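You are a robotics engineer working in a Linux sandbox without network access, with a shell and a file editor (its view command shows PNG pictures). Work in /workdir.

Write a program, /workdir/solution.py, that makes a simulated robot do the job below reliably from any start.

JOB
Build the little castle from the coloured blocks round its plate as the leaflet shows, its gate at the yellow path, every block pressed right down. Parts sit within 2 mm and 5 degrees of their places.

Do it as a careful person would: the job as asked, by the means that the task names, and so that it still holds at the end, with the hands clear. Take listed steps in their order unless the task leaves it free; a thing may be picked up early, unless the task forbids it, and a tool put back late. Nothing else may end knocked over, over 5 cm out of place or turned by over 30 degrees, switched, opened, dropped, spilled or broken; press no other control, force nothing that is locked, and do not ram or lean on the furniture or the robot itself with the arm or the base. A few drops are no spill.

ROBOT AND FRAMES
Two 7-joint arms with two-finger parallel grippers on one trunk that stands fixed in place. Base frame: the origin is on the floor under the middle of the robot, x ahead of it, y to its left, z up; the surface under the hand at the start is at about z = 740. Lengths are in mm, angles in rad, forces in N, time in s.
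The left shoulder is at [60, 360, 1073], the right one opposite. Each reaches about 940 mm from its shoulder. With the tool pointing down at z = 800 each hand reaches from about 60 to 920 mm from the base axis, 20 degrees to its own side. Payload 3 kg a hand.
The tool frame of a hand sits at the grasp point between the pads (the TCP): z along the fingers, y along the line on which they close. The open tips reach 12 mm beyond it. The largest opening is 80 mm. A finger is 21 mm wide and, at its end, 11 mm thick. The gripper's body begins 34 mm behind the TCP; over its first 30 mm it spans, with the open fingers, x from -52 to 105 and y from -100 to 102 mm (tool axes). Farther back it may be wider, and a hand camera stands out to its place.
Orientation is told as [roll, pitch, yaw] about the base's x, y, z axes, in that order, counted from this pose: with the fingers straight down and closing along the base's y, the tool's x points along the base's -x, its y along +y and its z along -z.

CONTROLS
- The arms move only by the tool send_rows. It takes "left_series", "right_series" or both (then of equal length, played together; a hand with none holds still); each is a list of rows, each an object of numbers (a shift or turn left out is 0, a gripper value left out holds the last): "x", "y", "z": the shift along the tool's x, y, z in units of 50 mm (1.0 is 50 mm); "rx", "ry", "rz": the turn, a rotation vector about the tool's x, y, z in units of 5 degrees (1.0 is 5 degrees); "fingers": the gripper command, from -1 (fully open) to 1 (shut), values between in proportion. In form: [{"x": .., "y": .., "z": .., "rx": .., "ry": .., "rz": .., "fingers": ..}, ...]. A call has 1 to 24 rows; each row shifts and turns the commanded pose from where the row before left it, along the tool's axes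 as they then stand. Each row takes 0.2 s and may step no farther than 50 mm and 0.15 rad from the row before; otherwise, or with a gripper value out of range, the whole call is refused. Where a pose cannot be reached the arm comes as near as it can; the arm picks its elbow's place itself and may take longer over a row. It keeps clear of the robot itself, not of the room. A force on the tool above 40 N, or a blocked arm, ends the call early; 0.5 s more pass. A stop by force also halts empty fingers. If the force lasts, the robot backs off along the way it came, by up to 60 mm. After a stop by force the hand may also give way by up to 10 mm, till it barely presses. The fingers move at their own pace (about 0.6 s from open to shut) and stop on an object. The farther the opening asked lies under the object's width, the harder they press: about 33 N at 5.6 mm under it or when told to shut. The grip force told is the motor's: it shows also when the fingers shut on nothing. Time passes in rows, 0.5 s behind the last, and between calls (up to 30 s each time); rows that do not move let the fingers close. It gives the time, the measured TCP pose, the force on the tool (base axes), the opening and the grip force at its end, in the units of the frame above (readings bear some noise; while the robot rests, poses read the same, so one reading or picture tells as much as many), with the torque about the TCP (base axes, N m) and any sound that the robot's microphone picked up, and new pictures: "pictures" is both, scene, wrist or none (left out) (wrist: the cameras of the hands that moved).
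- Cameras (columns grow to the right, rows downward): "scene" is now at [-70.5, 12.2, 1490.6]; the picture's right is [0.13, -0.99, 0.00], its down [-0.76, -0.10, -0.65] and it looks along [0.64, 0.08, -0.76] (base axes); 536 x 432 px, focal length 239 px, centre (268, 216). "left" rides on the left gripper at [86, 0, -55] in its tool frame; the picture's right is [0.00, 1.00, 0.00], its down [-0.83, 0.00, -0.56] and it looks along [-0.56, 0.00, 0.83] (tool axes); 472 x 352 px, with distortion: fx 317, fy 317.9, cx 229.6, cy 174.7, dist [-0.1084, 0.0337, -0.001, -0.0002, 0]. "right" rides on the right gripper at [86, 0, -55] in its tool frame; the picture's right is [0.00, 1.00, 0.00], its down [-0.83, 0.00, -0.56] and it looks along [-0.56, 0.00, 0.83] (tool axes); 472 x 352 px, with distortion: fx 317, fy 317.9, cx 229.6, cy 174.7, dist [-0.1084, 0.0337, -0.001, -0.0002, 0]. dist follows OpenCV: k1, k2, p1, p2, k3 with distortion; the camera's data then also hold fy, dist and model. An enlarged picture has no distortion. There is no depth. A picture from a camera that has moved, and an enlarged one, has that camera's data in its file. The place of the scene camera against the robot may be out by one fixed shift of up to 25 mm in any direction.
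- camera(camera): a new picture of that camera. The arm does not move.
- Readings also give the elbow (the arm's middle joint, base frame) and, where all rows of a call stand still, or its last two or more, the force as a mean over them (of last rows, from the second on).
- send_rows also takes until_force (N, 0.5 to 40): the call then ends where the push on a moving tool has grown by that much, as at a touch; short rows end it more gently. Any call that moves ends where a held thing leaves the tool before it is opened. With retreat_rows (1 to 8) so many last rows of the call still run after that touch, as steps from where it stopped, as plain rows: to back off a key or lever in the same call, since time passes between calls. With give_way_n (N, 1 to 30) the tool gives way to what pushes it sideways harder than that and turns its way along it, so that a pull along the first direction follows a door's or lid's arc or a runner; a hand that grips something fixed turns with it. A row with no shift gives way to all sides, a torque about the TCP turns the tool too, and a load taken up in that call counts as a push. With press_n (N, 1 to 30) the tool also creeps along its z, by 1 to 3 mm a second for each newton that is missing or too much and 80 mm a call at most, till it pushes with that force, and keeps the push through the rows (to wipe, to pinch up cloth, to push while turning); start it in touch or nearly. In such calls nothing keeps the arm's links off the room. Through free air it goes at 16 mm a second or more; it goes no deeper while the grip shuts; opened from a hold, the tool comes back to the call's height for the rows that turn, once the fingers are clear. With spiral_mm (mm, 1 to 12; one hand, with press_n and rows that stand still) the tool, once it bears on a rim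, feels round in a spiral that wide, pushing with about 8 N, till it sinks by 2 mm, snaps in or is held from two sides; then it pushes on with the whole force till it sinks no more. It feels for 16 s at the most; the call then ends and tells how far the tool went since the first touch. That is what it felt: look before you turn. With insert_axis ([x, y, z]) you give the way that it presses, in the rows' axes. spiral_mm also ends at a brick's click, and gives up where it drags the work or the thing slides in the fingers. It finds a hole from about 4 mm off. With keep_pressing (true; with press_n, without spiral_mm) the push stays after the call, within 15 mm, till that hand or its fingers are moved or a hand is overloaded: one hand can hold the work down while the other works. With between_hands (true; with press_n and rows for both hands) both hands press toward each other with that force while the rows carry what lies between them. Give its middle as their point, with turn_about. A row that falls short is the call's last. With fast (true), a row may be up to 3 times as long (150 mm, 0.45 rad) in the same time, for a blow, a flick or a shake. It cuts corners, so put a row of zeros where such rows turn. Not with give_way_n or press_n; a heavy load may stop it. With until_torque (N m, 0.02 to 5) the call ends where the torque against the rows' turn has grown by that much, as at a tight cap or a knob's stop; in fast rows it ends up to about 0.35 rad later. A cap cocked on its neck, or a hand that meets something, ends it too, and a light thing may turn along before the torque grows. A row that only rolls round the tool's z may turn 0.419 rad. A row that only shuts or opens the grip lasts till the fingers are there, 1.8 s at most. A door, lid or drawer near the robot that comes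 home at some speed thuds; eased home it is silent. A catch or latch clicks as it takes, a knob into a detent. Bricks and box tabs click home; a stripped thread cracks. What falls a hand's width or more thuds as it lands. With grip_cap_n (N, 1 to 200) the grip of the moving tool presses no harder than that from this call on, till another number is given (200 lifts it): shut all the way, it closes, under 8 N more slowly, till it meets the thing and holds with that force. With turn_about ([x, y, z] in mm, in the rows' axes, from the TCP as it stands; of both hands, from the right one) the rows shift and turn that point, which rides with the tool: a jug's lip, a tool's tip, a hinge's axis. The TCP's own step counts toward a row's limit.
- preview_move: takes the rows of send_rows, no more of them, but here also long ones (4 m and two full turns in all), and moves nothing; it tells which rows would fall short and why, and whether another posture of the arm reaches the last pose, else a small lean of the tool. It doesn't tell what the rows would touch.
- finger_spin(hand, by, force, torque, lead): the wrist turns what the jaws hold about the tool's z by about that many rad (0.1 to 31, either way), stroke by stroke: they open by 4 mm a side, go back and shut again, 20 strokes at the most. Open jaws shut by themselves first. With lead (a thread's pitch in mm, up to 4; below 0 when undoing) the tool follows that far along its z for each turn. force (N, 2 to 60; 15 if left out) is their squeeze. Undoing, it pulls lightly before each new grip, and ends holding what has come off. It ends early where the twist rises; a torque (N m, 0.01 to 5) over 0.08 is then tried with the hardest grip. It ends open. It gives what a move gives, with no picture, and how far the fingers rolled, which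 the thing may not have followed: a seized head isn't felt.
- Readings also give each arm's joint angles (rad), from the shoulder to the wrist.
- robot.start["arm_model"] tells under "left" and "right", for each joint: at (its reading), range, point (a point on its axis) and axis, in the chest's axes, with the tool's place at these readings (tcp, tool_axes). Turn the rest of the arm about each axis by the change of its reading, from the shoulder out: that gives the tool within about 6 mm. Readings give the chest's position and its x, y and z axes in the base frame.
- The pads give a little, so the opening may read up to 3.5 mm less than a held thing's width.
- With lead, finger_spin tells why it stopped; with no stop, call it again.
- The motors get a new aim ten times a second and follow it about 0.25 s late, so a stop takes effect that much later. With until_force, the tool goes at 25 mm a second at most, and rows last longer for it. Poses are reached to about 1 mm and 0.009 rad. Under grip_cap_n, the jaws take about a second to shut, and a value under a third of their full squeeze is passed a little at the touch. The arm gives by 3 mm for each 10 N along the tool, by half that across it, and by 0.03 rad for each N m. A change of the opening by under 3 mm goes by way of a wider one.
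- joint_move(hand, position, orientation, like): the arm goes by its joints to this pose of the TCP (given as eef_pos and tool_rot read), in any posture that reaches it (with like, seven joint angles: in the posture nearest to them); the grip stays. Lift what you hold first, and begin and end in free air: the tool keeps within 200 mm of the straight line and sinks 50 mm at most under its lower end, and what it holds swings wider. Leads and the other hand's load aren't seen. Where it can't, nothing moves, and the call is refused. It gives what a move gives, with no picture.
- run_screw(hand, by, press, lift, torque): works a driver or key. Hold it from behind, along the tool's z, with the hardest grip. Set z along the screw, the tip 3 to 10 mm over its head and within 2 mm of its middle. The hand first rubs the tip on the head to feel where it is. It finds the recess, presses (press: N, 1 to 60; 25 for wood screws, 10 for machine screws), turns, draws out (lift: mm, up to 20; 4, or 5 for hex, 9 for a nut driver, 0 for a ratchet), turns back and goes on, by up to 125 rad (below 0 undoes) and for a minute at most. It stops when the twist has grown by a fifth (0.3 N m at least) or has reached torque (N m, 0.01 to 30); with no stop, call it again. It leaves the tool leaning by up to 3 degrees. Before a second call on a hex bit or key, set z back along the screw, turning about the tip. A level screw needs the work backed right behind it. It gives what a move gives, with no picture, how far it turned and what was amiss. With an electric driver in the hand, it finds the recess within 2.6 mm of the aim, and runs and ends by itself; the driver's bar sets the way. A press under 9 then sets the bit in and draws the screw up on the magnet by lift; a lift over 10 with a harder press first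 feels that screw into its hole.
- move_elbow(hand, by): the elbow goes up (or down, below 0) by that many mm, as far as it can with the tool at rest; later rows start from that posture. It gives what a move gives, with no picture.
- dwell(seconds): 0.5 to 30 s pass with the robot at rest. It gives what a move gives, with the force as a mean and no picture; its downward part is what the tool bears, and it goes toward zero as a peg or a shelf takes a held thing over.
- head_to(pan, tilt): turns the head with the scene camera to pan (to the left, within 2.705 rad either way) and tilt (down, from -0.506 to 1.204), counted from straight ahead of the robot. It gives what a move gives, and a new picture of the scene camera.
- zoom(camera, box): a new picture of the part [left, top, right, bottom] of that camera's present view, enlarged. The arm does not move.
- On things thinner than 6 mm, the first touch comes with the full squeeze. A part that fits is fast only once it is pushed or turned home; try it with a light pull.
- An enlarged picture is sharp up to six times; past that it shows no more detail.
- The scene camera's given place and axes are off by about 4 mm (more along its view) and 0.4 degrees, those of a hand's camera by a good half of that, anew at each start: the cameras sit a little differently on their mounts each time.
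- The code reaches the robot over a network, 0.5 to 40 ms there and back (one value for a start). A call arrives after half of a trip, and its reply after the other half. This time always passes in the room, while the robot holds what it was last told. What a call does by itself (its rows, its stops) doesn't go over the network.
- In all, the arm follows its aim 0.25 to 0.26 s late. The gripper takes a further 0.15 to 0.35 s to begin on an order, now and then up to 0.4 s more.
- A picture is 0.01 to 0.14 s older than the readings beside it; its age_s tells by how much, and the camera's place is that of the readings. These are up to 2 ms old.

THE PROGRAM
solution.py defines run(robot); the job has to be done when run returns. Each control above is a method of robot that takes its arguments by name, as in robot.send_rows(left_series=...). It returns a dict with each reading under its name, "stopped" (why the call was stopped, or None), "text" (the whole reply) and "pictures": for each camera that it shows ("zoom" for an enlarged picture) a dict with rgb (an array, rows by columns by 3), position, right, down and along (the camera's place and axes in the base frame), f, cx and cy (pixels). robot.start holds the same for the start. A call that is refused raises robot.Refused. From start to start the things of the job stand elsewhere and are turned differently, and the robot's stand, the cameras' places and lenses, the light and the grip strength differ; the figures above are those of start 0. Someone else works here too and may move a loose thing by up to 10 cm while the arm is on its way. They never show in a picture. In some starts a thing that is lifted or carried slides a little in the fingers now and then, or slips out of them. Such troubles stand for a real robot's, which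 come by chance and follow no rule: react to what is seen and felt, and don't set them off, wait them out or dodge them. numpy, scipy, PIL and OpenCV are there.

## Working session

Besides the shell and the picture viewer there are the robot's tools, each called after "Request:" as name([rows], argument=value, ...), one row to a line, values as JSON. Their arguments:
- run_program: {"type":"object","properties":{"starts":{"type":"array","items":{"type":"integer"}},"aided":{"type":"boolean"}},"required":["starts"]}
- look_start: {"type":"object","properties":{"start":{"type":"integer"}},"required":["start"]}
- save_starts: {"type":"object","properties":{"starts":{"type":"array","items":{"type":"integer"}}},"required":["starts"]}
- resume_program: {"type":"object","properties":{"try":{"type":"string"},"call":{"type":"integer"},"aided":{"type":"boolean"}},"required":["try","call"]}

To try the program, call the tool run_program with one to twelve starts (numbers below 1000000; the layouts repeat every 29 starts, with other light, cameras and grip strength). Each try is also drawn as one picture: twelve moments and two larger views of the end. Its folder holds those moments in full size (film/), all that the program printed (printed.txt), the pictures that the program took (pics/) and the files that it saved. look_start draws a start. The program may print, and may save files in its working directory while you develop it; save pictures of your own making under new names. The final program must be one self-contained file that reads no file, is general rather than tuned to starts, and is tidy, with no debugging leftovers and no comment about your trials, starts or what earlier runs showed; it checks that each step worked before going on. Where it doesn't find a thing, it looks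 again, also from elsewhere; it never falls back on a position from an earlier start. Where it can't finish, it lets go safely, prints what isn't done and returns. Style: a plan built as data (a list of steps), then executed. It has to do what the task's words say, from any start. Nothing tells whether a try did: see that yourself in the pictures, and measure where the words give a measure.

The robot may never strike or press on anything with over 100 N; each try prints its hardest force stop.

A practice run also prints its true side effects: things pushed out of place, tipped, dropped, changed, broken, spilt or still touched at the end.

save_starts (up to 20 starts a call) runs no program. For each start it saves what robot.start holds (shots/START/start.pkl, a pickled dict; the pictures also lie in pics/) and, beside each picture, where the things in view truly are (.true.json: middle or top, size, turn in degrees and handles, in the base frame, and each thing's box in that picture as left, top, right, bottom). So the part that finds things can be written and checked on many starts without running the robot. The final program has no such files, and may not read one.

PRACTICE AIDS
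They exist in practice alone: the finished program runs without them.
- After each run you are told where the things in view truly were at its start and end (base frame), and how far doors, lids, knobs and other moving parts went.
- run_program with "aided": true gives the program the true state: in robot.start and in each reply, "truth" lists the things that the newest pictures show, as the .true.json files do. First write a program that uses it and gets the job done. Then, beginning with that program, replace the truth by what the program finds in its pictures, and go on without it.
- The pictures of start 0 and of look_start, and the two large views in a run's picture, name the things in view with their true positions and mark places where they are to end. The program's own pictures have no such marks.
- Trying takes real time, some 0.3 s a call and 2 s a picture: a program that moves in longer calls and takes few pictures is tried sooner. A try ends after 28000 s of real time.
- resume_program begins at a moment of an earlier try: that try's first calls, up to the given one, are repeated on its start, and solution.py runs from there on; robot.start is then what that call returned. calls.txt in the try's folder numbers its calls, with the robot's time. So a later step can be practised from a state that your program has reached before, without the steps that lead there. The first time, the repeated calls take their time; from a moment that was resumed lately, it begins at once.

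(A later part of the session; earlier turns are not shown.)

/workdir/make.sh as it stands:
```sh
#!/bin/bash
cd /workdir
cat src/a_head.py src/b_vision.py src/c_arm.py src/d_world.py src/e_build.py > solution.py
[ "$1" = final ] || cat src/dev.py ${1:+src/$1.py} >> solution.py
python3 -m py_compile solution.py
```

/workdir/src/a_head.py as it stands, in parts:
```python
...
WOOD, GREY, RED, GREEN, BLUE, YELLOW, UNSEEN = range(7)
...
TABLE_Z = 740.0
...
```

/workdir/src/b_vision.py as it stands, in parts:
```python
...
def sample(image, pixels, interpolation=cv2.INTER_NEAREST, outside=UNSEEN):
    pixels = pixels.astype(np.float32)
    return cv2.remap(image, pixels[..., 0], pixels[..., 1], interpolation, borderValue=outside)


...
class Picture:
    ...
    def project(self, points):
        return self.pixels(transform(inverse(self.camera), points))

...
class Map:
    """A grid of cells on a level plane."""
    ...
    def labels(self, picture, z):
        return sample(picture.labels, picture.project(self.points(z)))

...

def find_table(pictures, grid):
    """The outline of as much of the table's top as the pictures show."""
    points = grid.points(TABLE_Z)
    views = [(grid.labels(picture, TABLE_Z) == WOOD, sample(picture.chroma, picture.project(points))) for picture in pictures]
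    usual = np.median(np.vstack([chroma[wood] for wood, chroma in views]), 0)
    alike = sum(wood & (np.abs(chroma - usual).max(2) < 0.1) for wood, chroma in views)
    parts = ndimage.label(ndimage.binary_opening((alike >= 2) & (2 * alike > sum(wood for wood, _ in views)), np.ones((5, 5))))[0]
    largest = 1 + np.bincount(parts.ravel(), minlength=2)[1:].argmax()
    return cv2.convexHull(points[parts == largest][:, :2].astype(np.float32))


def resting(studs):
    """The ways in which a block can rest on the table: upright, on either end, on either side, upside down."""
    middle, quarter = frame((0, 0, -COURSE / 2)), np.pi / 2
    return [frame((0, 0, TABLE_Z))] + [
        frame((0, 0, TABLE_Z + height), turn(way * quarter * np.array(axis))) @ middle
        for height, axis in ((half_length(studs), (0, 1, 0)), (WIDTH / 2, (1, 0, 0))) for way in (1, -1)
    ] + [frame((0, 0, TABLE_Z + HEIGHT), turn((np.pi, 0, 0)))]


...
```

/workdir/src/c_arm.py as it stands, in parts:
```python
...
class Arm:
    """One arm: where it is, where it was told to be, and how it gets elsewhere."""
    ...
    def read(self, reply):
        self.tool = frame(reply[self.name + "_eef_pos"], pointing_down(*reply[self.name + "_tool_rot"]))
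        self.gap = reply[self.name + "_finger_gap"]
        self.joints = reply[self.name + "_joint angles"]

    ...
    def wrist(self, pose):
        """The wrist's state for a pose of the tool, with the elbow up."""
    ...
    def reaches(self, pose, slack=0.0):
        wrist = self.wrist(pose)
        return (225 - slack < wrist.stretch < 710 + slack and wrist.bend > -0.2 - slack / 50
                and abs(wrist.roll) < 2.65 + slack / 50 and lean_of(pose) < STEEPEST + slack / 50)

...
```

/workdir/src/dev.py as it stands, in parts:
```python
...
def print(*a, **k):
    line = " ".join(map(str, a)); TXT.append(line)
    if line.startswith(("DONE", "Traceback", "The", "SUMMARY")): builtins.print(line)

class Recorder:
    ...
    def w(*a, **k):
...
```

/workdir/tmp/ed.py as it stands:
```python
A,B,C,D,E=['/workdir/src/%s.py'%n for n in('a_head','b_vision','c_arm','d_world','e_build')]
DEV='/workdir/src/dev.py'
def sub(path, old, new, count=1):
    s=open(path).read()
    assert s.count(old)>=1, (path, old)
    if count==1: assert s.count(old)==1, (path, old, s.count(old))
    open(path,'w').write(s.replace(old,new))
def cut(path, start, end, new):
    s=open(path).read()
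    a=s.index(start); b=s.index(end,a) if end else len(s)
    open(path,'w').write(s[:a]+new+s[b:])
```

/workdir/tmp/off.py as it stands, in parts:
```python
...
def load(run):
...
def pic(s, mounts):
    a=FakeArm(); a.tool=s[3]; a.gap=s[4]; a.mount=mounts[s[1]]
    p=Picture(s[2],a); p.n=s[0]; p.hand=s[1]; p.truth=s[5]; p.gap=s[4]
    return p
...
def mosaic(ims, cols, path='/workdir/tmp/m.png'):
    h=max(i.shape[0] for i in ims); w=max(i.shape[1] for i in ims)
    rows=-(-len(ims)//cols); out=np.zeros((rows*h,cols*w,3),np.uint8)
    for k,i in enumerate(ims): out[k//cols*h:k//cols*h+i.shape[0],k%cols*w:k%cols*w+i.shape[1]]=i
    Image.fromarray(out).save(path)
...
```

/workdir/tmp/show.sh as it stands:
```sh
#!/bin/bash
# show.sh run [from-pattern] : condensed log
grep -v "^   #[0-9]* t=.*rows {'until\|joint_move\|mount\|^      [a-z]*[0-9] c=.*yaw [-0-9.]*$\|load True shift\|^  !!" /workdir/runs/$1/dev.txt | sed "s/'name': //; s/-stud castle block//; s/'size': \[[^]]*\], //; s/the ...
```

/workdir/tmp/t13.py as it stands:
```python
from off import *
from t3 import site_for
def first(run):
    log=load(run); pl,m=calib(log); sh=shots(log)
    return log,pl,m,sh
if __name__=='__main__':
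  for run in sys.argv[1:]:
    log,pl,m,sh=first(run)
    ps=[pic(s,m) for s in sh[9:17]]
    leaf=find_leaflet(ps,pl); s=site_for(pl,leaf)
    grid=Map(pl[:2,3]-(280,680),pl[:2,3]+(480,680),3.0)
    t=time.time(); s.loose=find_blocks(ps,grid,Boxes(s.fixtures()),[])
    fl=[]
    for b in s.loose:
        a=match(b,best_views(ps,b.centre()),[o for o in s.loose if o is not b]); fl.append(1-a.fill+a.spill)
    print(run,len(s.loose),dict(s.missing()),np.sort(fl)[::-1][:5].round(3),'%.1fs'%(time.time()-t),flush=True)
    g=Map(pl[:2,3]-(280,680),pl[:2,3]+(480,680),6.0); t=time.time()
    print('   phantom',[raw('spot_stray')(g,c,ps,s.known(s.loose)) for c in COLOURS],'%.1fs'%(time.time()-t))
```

```bash
cd /workdir && tmp/show.sh 019_start29 260 | sed -n '28,75p'
```

```text
  #158 confirm blue2 c=[662.5 183.2 769. ] yaw 0.4 moved [-1.2 -0.1  0. ] | truth two-s d=[-0.5  0.2  0. ] dyaw 0.4 tilt 0
  #166 release blue2 c=[683.1 242.3 768.6] yaw 0.0
 #168 rescue 6.1s None
 #169 move 16.3s RELAY left blue2 c=[669.3  15.7 769. ] yaw 48.6 grasp [-20.55   0.    35.5 ] lean 0 open 56 -> blue2 c=[483.5 362.2 769. ] yaw 60.0
  #172 confirm blue2 c=[668.9  16.5 769. ] yaw 48.8 moved [-0.3  0.7  0. ] | truth two-s d=[0.9 0.5 0. ] dyaw -0.2 tilt 0
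  #183 release blue2 c=[484.  362.5 768.9] yaw 59.9
 #185 rescue 6.1s None
 #186 move 16.2s RELAY left yellow2 c=[743.3 102.4 769. ] yaw 81.9 grasp [ 0.    0.46 35.47] lean 8 open 80 -> yellow2 c=[683.5 342.2 769. ] yaw -30.0
  #188 confirm yellow2 c=[742.4 102.9 769. ] yaw 81.9 moved [-1.   0.4  0. ] | truth two-s d=[-0.6 -0.1  0. ] dyaw -0.1 tilt 0
  #199 release yellow2 c=[683.5 344.4 769.1] yaw -29.7
 #202 rescue 1.6s left blue3 c=[646.7 102.8 756. ] yaw 108.3 tilt 90 z=[-0.95 -0.31  0.  ] grasp [-34.75  -6.03  29.  ] lean 30 open 80 -> blue3 c=[675.7  97.7 789. ] yaw -150.0 tilt 90 z=[-0.87 -0.5   0.  ]
  #204 confirm blue3 c=[646.5 102.8 756. ] yaw 108.4 tilt 90 z=[-0.95 -0.32  0.  ] moved [-0.3  0.   0. ] | truth three d=[-0.5  0.8  0. ] dyaw 0.4 tilt 90
   #209 t=534.8 left 4 rows  -> [656.8  68.5 838.2] [-0.008, 0.522, -1.257] F=[ 0.6 -1.1 -0.7] gap 0.1 elbow z 1206 | stopped in row 4 (left hand): the held thing left the tool; 
Step 2, blue 3-stud block: stopped in row 4 (left hand): the held thing left the tool; .
   doubtful: ['blue3 c=[648.7 104.3 769. ] yaw 91.9']
   #228 spot blue 1.3s [649.07 102.14 769.24]
   #240 spot blue 0.4s [652.89 101.27 764.1 ]
   #240 stray 5.3s 5 views blue3 c=[649.6 100.3 756. ] yaw -71.7 tilt 90 z=[-0.95 -0.31  0.  ] | truth three d=[-0.4  0.3  0. ] dyaw 0.3 tilt 90
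#240 survey 23.6s: 16 loose, leaflet [797.06  11.15 742.  ] yaw -1.0
      blue3 c=[649.6 100.3 756. ] yaw -71.7 tilt 90 z=[-0.95 -0.31  0.  ]
      TRUE ODD {'three', 'centre': [650.0, 100.0, 756.0], 'yaw': -72.0, 'tilt': 90, 'foot_top_z': [740.0, 773.0]}
 #241 rescue 4.3s left blue3 c=[649.6 100.3 756. ] yaw -71.7 tilt 90 z=[-0.95 -0.31  0.  ] grasp [34.75  6.03 29.  ] lean 30 open 80 -> blue3 c=[675.7  97.7 789. ] yaw 30.0 tilt 90 z=[-0.87 -0.5   0.  ]
  #243 confirm blue3 c=[649.6 100.6 756. ] yaw -71.6 tilt 90 z=[-0.95 -0.32  0.  ] moved [0.  0.3 0. ] | truth three d=[-0.4  0.6  0. ] dyaw 0.4 tilt 90
  #256 release blue3 c=[676.2  97.  788.5] yaw 14.9 tilt 90 z=[-0.87 -0.5   0.  ]
 #259 rescue 5.5s left blue3 c=[675.7  97.7 789. ] yaw 30.0 tilt 90 z=[-0.87 -0.5   0.  ] grasp [39.18  0.   34.78] lean 52 open 56 -> blue3 c=[683.5 102.2 769. ] yaw -90.0
  #262 confirm blue3 c=[672.7  98.8 789. ] yaw 29.0 tilt 90 z=[-0.87 -0.48  0.  ] moved [-3.   1.1  0. ] | truth three d=[-1.3 -0.2  0. ] dyaw 5.0 tilt 90
   #263 t=669.4 left 3 rows  -> [666.5 100.7 901.3] [-0.011, -0.888, 0.445] F=[ 0.   0.8 -0.4] gap 56.6 elbow z 1180 | 
      text: left hand out of reach, approached as far as the arm can: row 1 (row 1: joint 5, 6 at its end (1 is at the shoulder); short by 7.0 mm and 0.035 rad)
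Step 2, blue 3-stud block: a pose is out of reach.
   #264 t=670.6 left 4 rows  -> [666.3 102.2 921.3] [-0.018, -0.895, 0.45] F=[-0.6  0.2 -0.6] gap 56.6 elbow z 1191 | 
      text: left hand out of reach, approached as far as the arm can: row 3 (row 3: joint 5, 6 at its end (1 is at the shoulder); short by 11.0 mm and 0.0 rad)
   #265 t=672.1 left 21 rows  -> [652.2 128.9 934.6] [0.03, -0.794, 0.389] F=[-0.1 -0.2  0. ] gap 80.0 elbow z 1237 | 
      text: left hand out of reach, approached as far as the arm can: row 4 (row 4: joint 5, 6 at its end (1 is at the shoulder); short by 7.0 mm and 0.035 rad)
Step 2, blue 3-stud block: a pose is out of reach.
   #266 t=673.3 left 4 rows  -> [651.6 130.6 953.7] [0.014, -0.799, 0.393] F=[0.7 0.4 1. ] gap 80.0 elbow z 1244 | 
      text: left hand out of reach, approached as far as the arm can: row 3 (row 3: joint 5, 6 at its end (1 is at the shoulder); short by 12.0 mm and 0.017 rad)
   #267 t=674.6 left 20 rows  -> [646.8 140.5 956.6] [0.024, -0.763, 0.375] F=[ 0.1 -1.3  0.4] gap 80.0 elbow z 1256 | 
      text: left hand out of reach, approached as far as the arm can: row 3 (row 3: joint 5, 6 at its end (1 is at the shoulder); short by 10.0 mm and 0.052 rad)
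Step 2, blue 3-stud block: a pose is out of reach.
   #268 t=675.6 left 4 rows  -> [646.9 142.4 966.4] [0.019, -0.77, 0.372] F=[0.3 0.  0.4] gap 80.0 elbow z 1263 | 
      text: left hand out of reach, approached as far as the arm can: row 2 (row 2: joint 5, 6 at its end (1 is at the shoulder); short by 11.0 mm and 0.017 rad)
   #269 t=676.9 left 20 rows  -> [642.5 151.5 968.7] [0.024, -0.738, 0.358] F=[ 0.7  0.  -0.8] gap 80.0 elbow z 1278 | 
      text: left hand out of reach, approached as far as the arm can: row 3 (row 3: joint 5, 6 at its end (1 is at the shoulder); short by 10.0 mm and 0.052 rad)
Step 2, blue 3-stud block: a pose is out of reach.
   #270 t=677.9 left 4 rows  -> [642.6 152.7 978. ] [0.024, -0.738, 0.349] F=[ 0.6 -0.8 -1. ] gap 80.0 elbow z 1280 | 
      text: left hand out of reach, approached as far as the arm can: row 2 (row 2: joint 5, 6 at its end (1 is at the shoulder); short by 11.0 mm and 0.0 rad)
   #271 t=679.2 left 19 rows  -> [636.5 162.9 980.2] [0.026, -0.71, 0.339] F=[ 0.3 -0.1  0.5] gap 80.0 elbow z 1290 | 
      text: left hand out of reach, approached as far as the arm can: row 3 (row 3: joint 5, 6 at its end (1 is at the shoulder); short by 12.0 mm and 0.052 rad)
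```

```bash
cd /workdir && tmp/show.sh 019_start40 260 | grep -n -A14 "#231 move" | cut -c1-300; echo; tmp/show.sh 019_start32 240 | grep -A22 "#489 DROP"
```

```text
38: #231 move 4.9s RELAY right green1 c=[ 821.5 -112.4  769. ] yaw 114.0 grasp [ 0.    8.46 35.47] lean 8 open 56 -> green1 c=[ 794.5 -161.9  769. ] yaw 150.0
39-  #233 confirm green1 c=[ 820.6 -111.8  769. ] yaw 112.6 moved [-0.9  0.6  0. ] | truth one-s d=[0.6 0.2 0. ] dyaw -0.4 tilt 0
40-Step 4, green 1-stud block: the fingers did not close on the block.
41-#258 survey 12.4s: 12 loose, leaflet [912.4  -25.35 742.  ] yaw -3.9
42- #259 move 0.4s FINAL right green1 c=[772.9 -92.4 769. ] yaw 117.4 grasp [ 0.  0. 36.] lean 0 open 56 -> green1 c=[ 649.7 -175.7  818.1] yaw 179.8
43-  #262 confirm green1 c=[771.7 -91.4 769. ] yaw 115.1 moved [-1.2  1.   0. ] | truth one-s d=[-0.3  0.6  0. ] dyaw -0.9 tilt 0
44-Step 4, green 1-stud block: it found no way there; nothing moved.
45-  #275 release green1 c=[ 774.4 -158.6  769.2] yaw 0.7
46-#295 survey 12.6s: 12 loose, leaflet [912.14 -24.97 742.  ] yaw -3.9
47- #296 move 0.4s FINAL right green1 c=[ 775.7 -159.5  769. ] yaw 178.2 grasp [ 0.  0. 36.] lean 0 open 56 -> green1 c=[ 649.7 -175.7  818.1] yaw 179.8
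48-  #298 confirm green1 c=[ 774.1 -158.7  769. ] yaw 179.9 moved [-1.6  0.8  0. ] | truth one-s d=[0.1 0.3 0. ] dyaw -0.1 tilt 0
49-  #310 release green1 c=[ 649.4 -175.6  817.9] yaw 179.9
50-  #316 tamp [0.1]
51-== #316 t=680 Slot(step=4, colour=5, studs=2, column=0, row=0, course=1, runs='back')
52- #317 move 0.5s FINAL right yellow2 c=[ 558.4 -316.6  769. ] yaw 109.8 grasp [ 0.  0. 36.] lean 0 open 56 -> yellow2 c=[568.1  55.6 818.1] yaw 179.8

  #489 DROP red4 at [ 573.08 -251.78  932.87] (plate [ 84.55 -92.08 183.9 ])
Step 6, red 4-stud block: dropped.
   doubtful: ['red4 c=[ 672.6 -287.8  769. ] yaw 131.8']
   #509 spot red 1.5s [ 665.03 -283.41  780.9 ]
   #522 spot red 0.3s [ 666.76 -280.89  776.83]
   #522 stray 5.0s 5 views red4 c=[ 671.3 -290.7  768.3] yaw 131.6 tilt 179 z=[ 0.01 -0.   -1.  ] | truth four- d=[ 0.3 -0.7 -0.7] dyaw -0.4 tilt 180
#522 survey 18.5s: 7 loose, leaflet [ 729.88 -221.94  742.  ] yaw 0.5
      red4 c=[ 671.3 -290.7  768.3] yaw 131.6 tilt 179 z=[ 0.01 -0.   -1.  ]
      TRUE ODD {'four', 'centre': [671.0, -290.0, 769.0], 'yaw': -48.0, 'tilt': 180, 'foot_top_z': [740.0, 798.0]}
 #522 rescue 6.5s None
 #523 move 11.0s RELAY right blue2 c=[ 667.9 -340.5  769. ] yaw 132.3 grasp [ 0.   0.  35.5] lean 0 open 80 -> blue2 c=[ 471.6 -393.   769. ] yaw 150.0
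  #526 confirm blue2 c=[ 667.4 -339.6  769. ] yaw 132.2 moved [-0.5  1.   0. ] | truth two-s d=[0.4 0.4 0. ] dyaw 0.2 tilt 0
  #536 release blue2 c=[ 472.3 -393.7  769.4] yaw 150.0
 #538 rescue 6.6s None
Step 6, red 4-stud block: the hands can't get at the block.
   doubtful: ['red4 c=[ 670.6 -289.1  769. ] yaw 134.9']
   #558 spot red 1.6s [ 664.93 -283.48  778.07]
   #568 spot red 0.4s [ 665.95 -278.86  775.99]
   #568 stray 5.0s 5 views red4 c=[ 671.3 -290.4  767.5] yaw -48.0 tilt 180 z=[ 0.01  0.01 -1.  ] | truth four- d=[ 0.3 -0.4 -1.5] dyaw -0.0 tilt 180
#568 survey 17.9s: 7 loose, leaflet [ 729.51 -221.18  742.  ] yaw 0.5
      red4 c=[ 671.3 -290.4  767.5] yaw -48.0 tilt 180 z=[ 0.01  0.01 -1.  ]
      TRUE ODD {'four', 'centre': [671.0, -290.0, 769.0], 'yaw': -48.0, 'tilt': 180, 'foot_top_z': [740.0, 798.0]}
 #568 rescue 6.1s None
```

```bash
cd /workdir/tmp && cat > t17.py <<'EOF'
from off import *
class R: pass
log=pickle.load(open('/workdir/runs/019_start29/log.pkl','rb')); r0=R(); r0.start=log[0][2]
print([j['range'] for j in r0.start['arm_model']['left']['joints']] if 'joints' in r0.start['arm_model']['left'] else r0.start['arm_model']['left'])
a=Arm(r0,'left')
for n in range(243,272):
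    name,kw,r=log[n]
    if isinstance(r,str) or name=='camera': continue
    if name=='preview_move': print(n,r['text'][:200]); continue
    a.read(r); w=a.wrist(a.tool)
    print(n,name,a.tool[:3,3].round(),np.round(r['left_tool_rot'],2),np.round(a.joints,2),'str %.0f bend %.2f roll %.2f'%w[1:],a.reaches(a.tool))
log=pickle.load(open('/workdir/runs/019_start40/log.pkl','rb'))
a=Arm(r0,'right')
for n in list(range(231,240))+list(range(262,272)):
    name,kw,r=log[n]
    if isinstance(r,str): print(n,name,kw,r); continue
    if name=='camera': continue
    if name=='preview_move': print(n,r['text'][:200]); continue
    a.read(r); w=a.wrist(a.tool)
    print(n,name,a.tool[:3,3].round(1),np.round(r['right_tool_rot'],2),np.round(a.joints,2),'str %.0f bend %.2f roll %.2f'%w[1:],a.reaches(a.tool),a.gap,r['right_force'],r['stopped'])
EOF
python3 t17.py
```

```text
{'at': [0.02164, -0.36338, -0.00244, 2.46824, -0.00105, 1.03655, 0.0199], 'range': [[-2.86234, 2.86234], [-1.72788, 1.72788], [-2.86234, 2.86234], [0.10472, 3.03687], [-2.86234, 2.86234], [-0.57596, 3.12414], [-3.64774, 2.07694]], 'point': [[60.0, 360.0, 0.0], [60.0, 360.0, 0.0], [-52.3, 362.4, 295.4], [24.8, 361.0, 324.7], [397.3, 353.6, 200.2], [397.3, 353.6, 200.2], [485.3, 351.9, 93.2]], 'axis': [[0.0, 0.0, -1.0], [0.0217, 0.9998, 0.0], [0.3553, -0.0077, -0.9347], [0.0194, 0.9998, -0.0009], [-0.8605, 0.0171, 0.5092], [0.0199, 0.9998, 0.0], [-0.0001, 0.0, 1.0]], 'slides': [False, False, False, False, False, False, False], 'tcp': [485.3, 351.9, -6.8], 'tool_axes': [[-1.0, 0.0, -0.0001], [0.0, 1.0, 0.0], [0.0001, 0.0, -1.0]]}
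244 send_rows [662.  67. 812.] [ 0.    0.52 -1.25] [ 0.58  0.96 -0.04  1.24 -0.3   1.36 -0.58] str 667 bend 0.60 roll 0.22 True
245 send_rows [660.  69. 812.] [ 0.    0.52 -1.25] [ 0.57  0.95 -0.04  1.25 -0.3   1.36 -0.58] str 665 bend 0.60 roll 0.22 True
246 send_rows [660.  68. 812.] [ 0.    0.52 -1.25] [ 0.58  0.95 -0.04  1.25 -0.3   1.36 -0.58] str 666 bend 0.60 roll 0.22 True
247 send_rows [660.  69. 763.] [ 0.    0.52 -1.25] [ 0.57  1.04 -0.04  1.22 -0.31  1.3  -0.56] str 670 bend 0.59 roll 0.23 True
248 send_rows [660.  69. 763.] [ 0.    0.53 -1.25] [ 0.57  1.04 -0.04  1.22 -0.3   1.31 -0.56] str 671 bend 0.59 roll 0.24 True
249 send_rows [660.  68. 837.] [ 0.    0.53 -1.25] [ 0.57  0.91 -0.04  1.26 -0.3   1.39 -0.58] str 664 bend 0.61 roll 0.21 True
250 send_rows [673. 104. 898.] [ 0.   -1.04 -1.05] [-0.78  1.14  1.21  2.18  0.26 -0.19 -1.53] str 490 bend -0.62 roll -1.05 False
251 send_rows [ 504.  174. 1070.] [ 0.   -0.   -1.04] [-0.8  -0.46  1.1   2.27  0.45  1.13 -1.  ] str 442 bend 0.86 roll 0.14 True
252 joint_move [ 502.  174. 1069.] [ 0.    0.   -1.04] [-0.04 -0.22  0.41  2.3   0.1   1.05 -0.73] str 441 bend 0.86 roll 0.14 True
253 send_rows [672. 103. 898.] [-0.   -1.05 -1.04] [-0.1   0.52  0.46  2.    1.84  0.5  -2.5 ] str 489 bend -0.63 roll -1.05 False
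255 send_rows [672. 102. 873.] [-0.   -1.03 -1.05] [-0.08  0.58  0.44  1.98  1.86  0.49 -2.54] str 494 bend -0.64 roll -1.07 False
256 send_rows [673. 103. 823.] [-0.   -1.03 -1.05] [-0.06  0.7   0.41  1.92  1.92  0.5  -2.66] str 505 bend -0.69 roll -1.11 False
257 send_rows [672. 104. 822.] [-0.   -1.03 -1.05] [-0.06  0.69  0.41  1.93  1.92  0.51 -2.66] str 504 bend -0.69 roll -1.11 False
258 send_rows [670. 103. 896.] [-0.   -1.03 -1.05] [-0.07  0.52  0.44  2.    1.83  0.49 -2.48] str 489 bend -0.61 roll -1.05 False
259 every row is in reach
260 send_rows [670.  98. 903.] [ 0.04 -0.77  0.22] [ 0.96  0.83 -0.4   1.49  2.42 -0.53 -1.59] str 507 bend -0.35 roll 2.42 False
261 send_rows [666. 101. 901.] [-0.01 -0.89  0.44] [ 1.21  1.06 -0.82  1.39  2.86 -0.57 -1.64] str 515 bend -0.32 roll 2.73 False
263 send_rows [666. 101. 901.] [-0.01 -0.89  0.44] [ 1.21  1.06 -0.82  1.39  2.86 -0.57 -1.64] str 515 bend -0.32 roll 2.73 False
264 send_rows [666. 102. 921.] [-0.02 -0.9   0.45] [ 1.21  1.01 -0.82  1.41  2.83 -0.58 -1.65] str 512 bend -0.31 roll 2.71 False
265 send_rows [652. 129. 935.] [ 0.03 -0.79  0.39] [ 1.15  0.86 -0.74  1.51  2.81 -0.57 -1.78] str 492 bend -0.25 roll 2.58 False
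266 send_rows [652. 131. 954.] [ 0.01 -0.8   0.39] [ 1.18  0.83 -0.79  1.53  2.87 -0.57 -1.84] str 489 bend -0.24 roll 2.56 False
267 send_rows [647. 140. 957.] [ 0.02 -0.76  0.38] [ 1.15  0.78 -0.76  1.56  2.86 -0.57 -1.88] str 482 bend -0.22 roll 2.51 False
268 send_rows [647. 142. 966.] [ 0.02 -0.77  0.37] [ 1.16  0.75 -0.76  1.57  2.84 -0.57 -1.88] str 480 bend -0.22 roll 2.50 False
269 send_rows [642. 152. 969.] [ 0.02 -0.74  0.36] [ 1.13  0.71 -0.73  1.6   2.84 -0.57 -1.92] str 473 bend -0.20 roll 2.45 False
270 send_rows [643. 153. 978.] [ 0.02 -0.74  0.35] [ 1.12  0.68 -0.73  1.61  2.83 -0.58 -1.94] str 473 bend -0.20 roll 2.43 True
271 send_rows [636. 163. 980.] [ 0.03 -0.71  0.34] [ 1.1   0.64 -0.7   1.64  2.82 -0.57 -1.97] str 464 bend -0.19 roll 2.39 True
231 every row is in reach
232 send_rows [ 813.3 -113.3  852.6] [ 0.   -0.13  0.42] [ 0.09  1.02  0.36  1.14 -0.36  0.91  0.04] str 679 bend 0.75 roll -0.66 True 55.8 [1.0, 0.4, 0.1] None
234 send_rows [ 811.4 -112.1  826.7] [ 0.   -0.14  0.4 ] [ 0.1   1.05  0.34  1.14 -0.36  0.86  0.08] str 678 bend 0.73 roll -0.69 True 55.8 [0.6, 0.3, 0.2] None
235 send_rows [ 813.4 -114.8  826.1] [ 0.   -0.13  0.4 ] [ 0.1   1.06  0.34  1.12 -0.36  0.88  0.06] str 680 bend 0.73 roll -0.69 True 55.8 [-0.6, 0.2, 0.4] None
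236 send_rows [ 813.7 -114.5  777. ] [ 0.   -0.13  0.4 ] [ 0.12  1.16  0.32  1.07 -0.36  0.83  0.06] str 686 bend 0.70 roll -0.68 True 55.8 [-0.1, 0.0, 0.1] None
237 send_rows [ 813.7 -114.7  776.8] [ 0.   -0.13  0.4 ] [ 0.12  1.16  0.32  1.07 -0.36  0.83  0.06] str 686 bend 0.70 roll -0.68 True 0.0 [0.5, 0.6, -0.1] None
238 send_rows [ 813.7 -114.7  776.8] [ 0.   -0.13  0.4 ] [ 0.12  1.16  0.32  1.07 -0.36  0.83  0.06] str 686 bend 0.70 roll -0.68 True 56.4 [0.0, 0.5, -0.7] None
239 send_rows [ 813.7 -115.1  851.7] [ 0.   -0.13  0.4 ] [ 0.1   1.02  0.34  1.14 -0.34  0.9   0.06] str 679 bend 0.75 roll -0.69 True 56.4 [-0.1, -0.1, 0.3] None
263 send_rows [770.9 -87.6 827.6] [-0.   -0.    2.02] [-0.05  1.11  0.68  1.16 -0.68  1.09 -1.37] str 674 bend 0.82 roll 0.87 True 56.1 [-0.1, 0.7, -0.5] None
264 send_rows [771.7 -91.5 827.8] [-0.   -0.    2.01] [-0.06  1.11  0.68  1.16 -0.68  1.08 -1.36] str 673 bend 0.82 roll 0.87 True 56.1 [0.2, 0.1, 0.0] None
265 send_rows [772.5 -91.4 778.3] [-0.   -0.    2.01] [-0.03  1.2   0.64  1.12 -0.7   1.03 -1.37] str 678 bend 0.79 roll 0.87 True 56.1 [0.4, 0.3, -0.6] None
266 send_rows [772.5 -91.6 778.1] [-0.   -0.    2.01] [-0.03  1.2   0.64  1.12 -0.7   1.03 -1.37] str 678 bend 0.79 roll 0.87 True 32.0 [0.4, 0.2, 0.4] None
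267 send_rows [771.6 -91.6 852.8] [-0.   -0.    2.01] [-0.06  1.06  0.67  1.17 -0.65  1.11 -1.38] str 672 bend 0.84 roll 0.87 True 32.0 [0.3, 0.6, -0.1] None
268 send_rows [ 650.1 -173.3  902.7] [-0.    0.01 -3.14] [-0.62  0.74  1.03  1.91 -0.78  0.96 -2.35] str 530 bend 0.69 roll 2.05 True 32.0 [0.3, 0.6, 0.8] None
269 send_rows [ 517.8 -215.5 1070.8] [-0.    0.   -3.14] [-1.56  0.55  1.99  2.27 -0.54  1.17 -2.42] str 441 bend 0.86 roll 2.05 True 31.9 [-0.7, -0.1, 0.7] None
270 joint_move {'hand': 'right', 'position': [518.1778392942122, -216.9158723698289, 1070.0], 'orientation': [0, 0, 3.1378595148815194], 'like': [0.3026930832218854, -0.6, 0.0, 2.6, 0.0, 1.1, -2.8351664316596343]} it found no way there; nothing moved
271 send_rows [ 714.6 -172.4  904.7] [-0.   -0.01  0.74] [-0.23  0.68  0.61  1.66 -0.47  0.94 -0.19] str 592 bend 0.76 roll -0.33 True 31.9 [-0.6, -0.4, -0.2] None
```

```bash
cd /workdir/tmp && cat > t18.py <<'EOF'
from t13 import *
ims=[]
for run in ('019_start29','019_start32','019_start37','019_start39','019_start40','019_start47','016_start5','016_start15'):
    log,pl,m,sh=first(run); ps=[pic(s,m) for s in sh[9:17]]
    grid=Map(pl[:2,3]-(280,780),pl[:2,3]+(680,780),6.0)
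    points=grid.points(TABLE_Z)
    views=[(grid.labels(p,TABLE_Z)==WOOD, sample(p.chroma,p.project(points)), sample(p.rgb,p.project(points)),grid.labels(p,TABLE_Z)!=UNSEEN) for p in ps]
    usual=np.median(np.vstack([c[w] for w,c,_,_ in views]),0)
    n=sum(v[3] for v in views)
    rgb=sum(v[2]*v[3][...,None] for v in views)/np.maximum(n,1)[...,None]
    nw=sum(v[0] for v in views)
    d=sum((v[1]-usual)*v[0][...,None] for v in views)/np.maximum(nw,1)[...,None]
    a=np.clip(128+400*d[...,0],0,255); b=np.clip(128+400*d[...,1],0,255)
    im=np.concatenate([rgb,np.stack([a]*3,-1),np.stack([b]*3,-1)],1)[::-1,::-1].astype(np.uint8)
    ims.append(np.ascontiguousarray(im)); print(run,usual)
mosaic(ims,2)
EOF
python3 t18.py
```

```text
019_start29 [0.19 0.47]
019_start32 [0.17 0.5 ]
019_start37 [0.2  0.52]
019_start39 [0.18 0.48]
019_start40 [0.16 0.46]
019_start47 [0.2  0.47]
016_start5 [0.2  0.53]
016_start15 [0.17 0.46]
```

View /workdir/tmp/m.png

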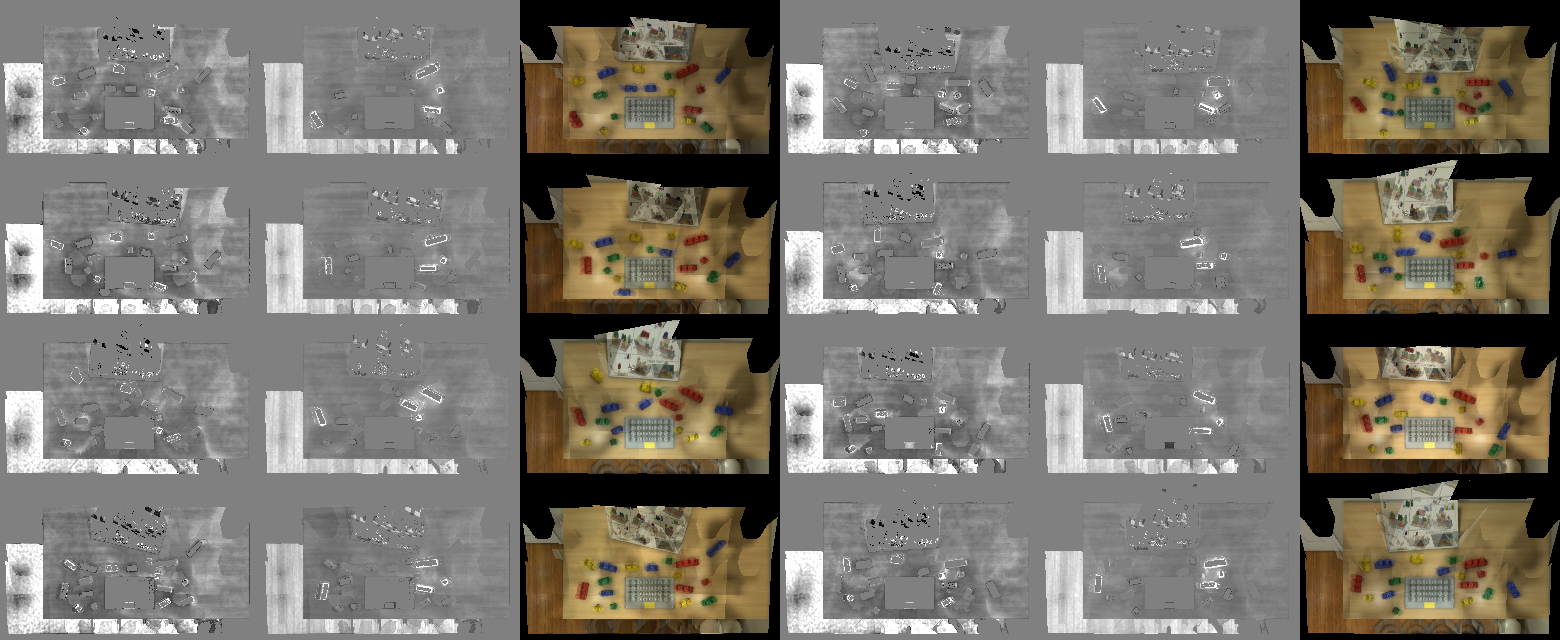

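```bash
cd /workdir/tmp && python3 - <<'EOF'
from ed import *
cut(B,"def find_table(","def resting(",'''def find_table(pictures, grid):
    """The outline of as much of the table's top as the pictures show: the widest stretch of one wood."""
    points = grid.points(TABLE_Z)
    wood = np.array([grid.labels(picture, TABLE_Z) == WOOD for picture in pictures])
    redness = np.array([sample(picture.chroma, picture.project(points))[..., 0] for picture in pictures])
    alike = wood & (np.abs(redness - np.median(redness[wood])) < 0.14)
    parts = ndimage.label(ndimage.binary_opening(2 * alike.sum(0) > wood.sum(0), np.ones((7, 7))))[0]
    largest = 1 + np.bincount(parts.ravel(), minlength=2)[1:].argmax()
    return cv2.convexHull(points[parts == largest][:, :2].astype(np.float32))


''')
EOF
cd .. && ./make.sh && cd tmp && cat > t19.py <<'EOF'
from t13 import *
for run in sorted(glob.glob('/workdir/runs/019_*')+glob.glob('/workdir/runs/016_*')):
    run=run.split('/')[-1]
    log,pl,m,sh=first(run); ps=[pic(s,m) for s in sh[9:17]]
    h=find_table(ps,Map(pl[:2,3]-(280,680),pl[:2,3]+(480,680),6.0))[:,0]-pl[:2,3]
    print(run,pl[:2,3].round(),h.min(0),h.max(0),cv2.contourArea(h.astype(np.float32))/1e6,flush=True)
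EOF
python3 t19.py
```

```text
016_start0 [488.  40.] [-238. -680.] [476. 514.] 0.794826
016_start1 [488. -10.] [-172. -680.] [476. 520.] 0.757943999994278
016_start10 [ 588. -110.] [-178. -680.] [476. 514.] 0.7595279635620117
016_start11 [588. -60.] [-178. -680.] [476. 514.] 0.7591860182189941
016_start12 [588. -60.] [-232. -680.] [476. 514.] 0.7924319453430175
016_start15 [588. -10.] [-172. -680.] [476. 514.] 0.7551899635620117
016_start17 [588. -60.] [-220. -680.] [476. 520.] 0.7872120695800782
016_start18 [438. -60.] [-226. -680.] [476. 520.] 0.7900559911193847
016_start2 [488. -60.] [-220. -680.] [476. 520.] 0.7862940548400879
016_start3 [ 488. -160.] [-154. -680.] [476. 244.] 0.44589597940063475
016_start5 [ 438. -160.] [-172. -680.] [476. 520.] 0.75672
016_start8 [ 488. -160.] [-166. -680.] [476. 520.] 0.7522200000057221
019_start29 [488.  40.] [-184. -680.] [476. 514.] 0.7628940182189942
019_start32 [ 488. -160.] [-166. -680.] [476. 520.] 0.7530839817352295
019_start37 [ 488. -160.] [-244. -680.] [476. 520.] 0.8026919999771118
019_start39 [ 588. -110.] [-214. -680.] [476. 514.] 0.7812539817810059
019_start40 [588. -60.] [-166. -680.] [476. 514.] 0.75348
019_start47 [438. -60.] [-238. -680.] [476. 514.] 0.7949879913482666
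```

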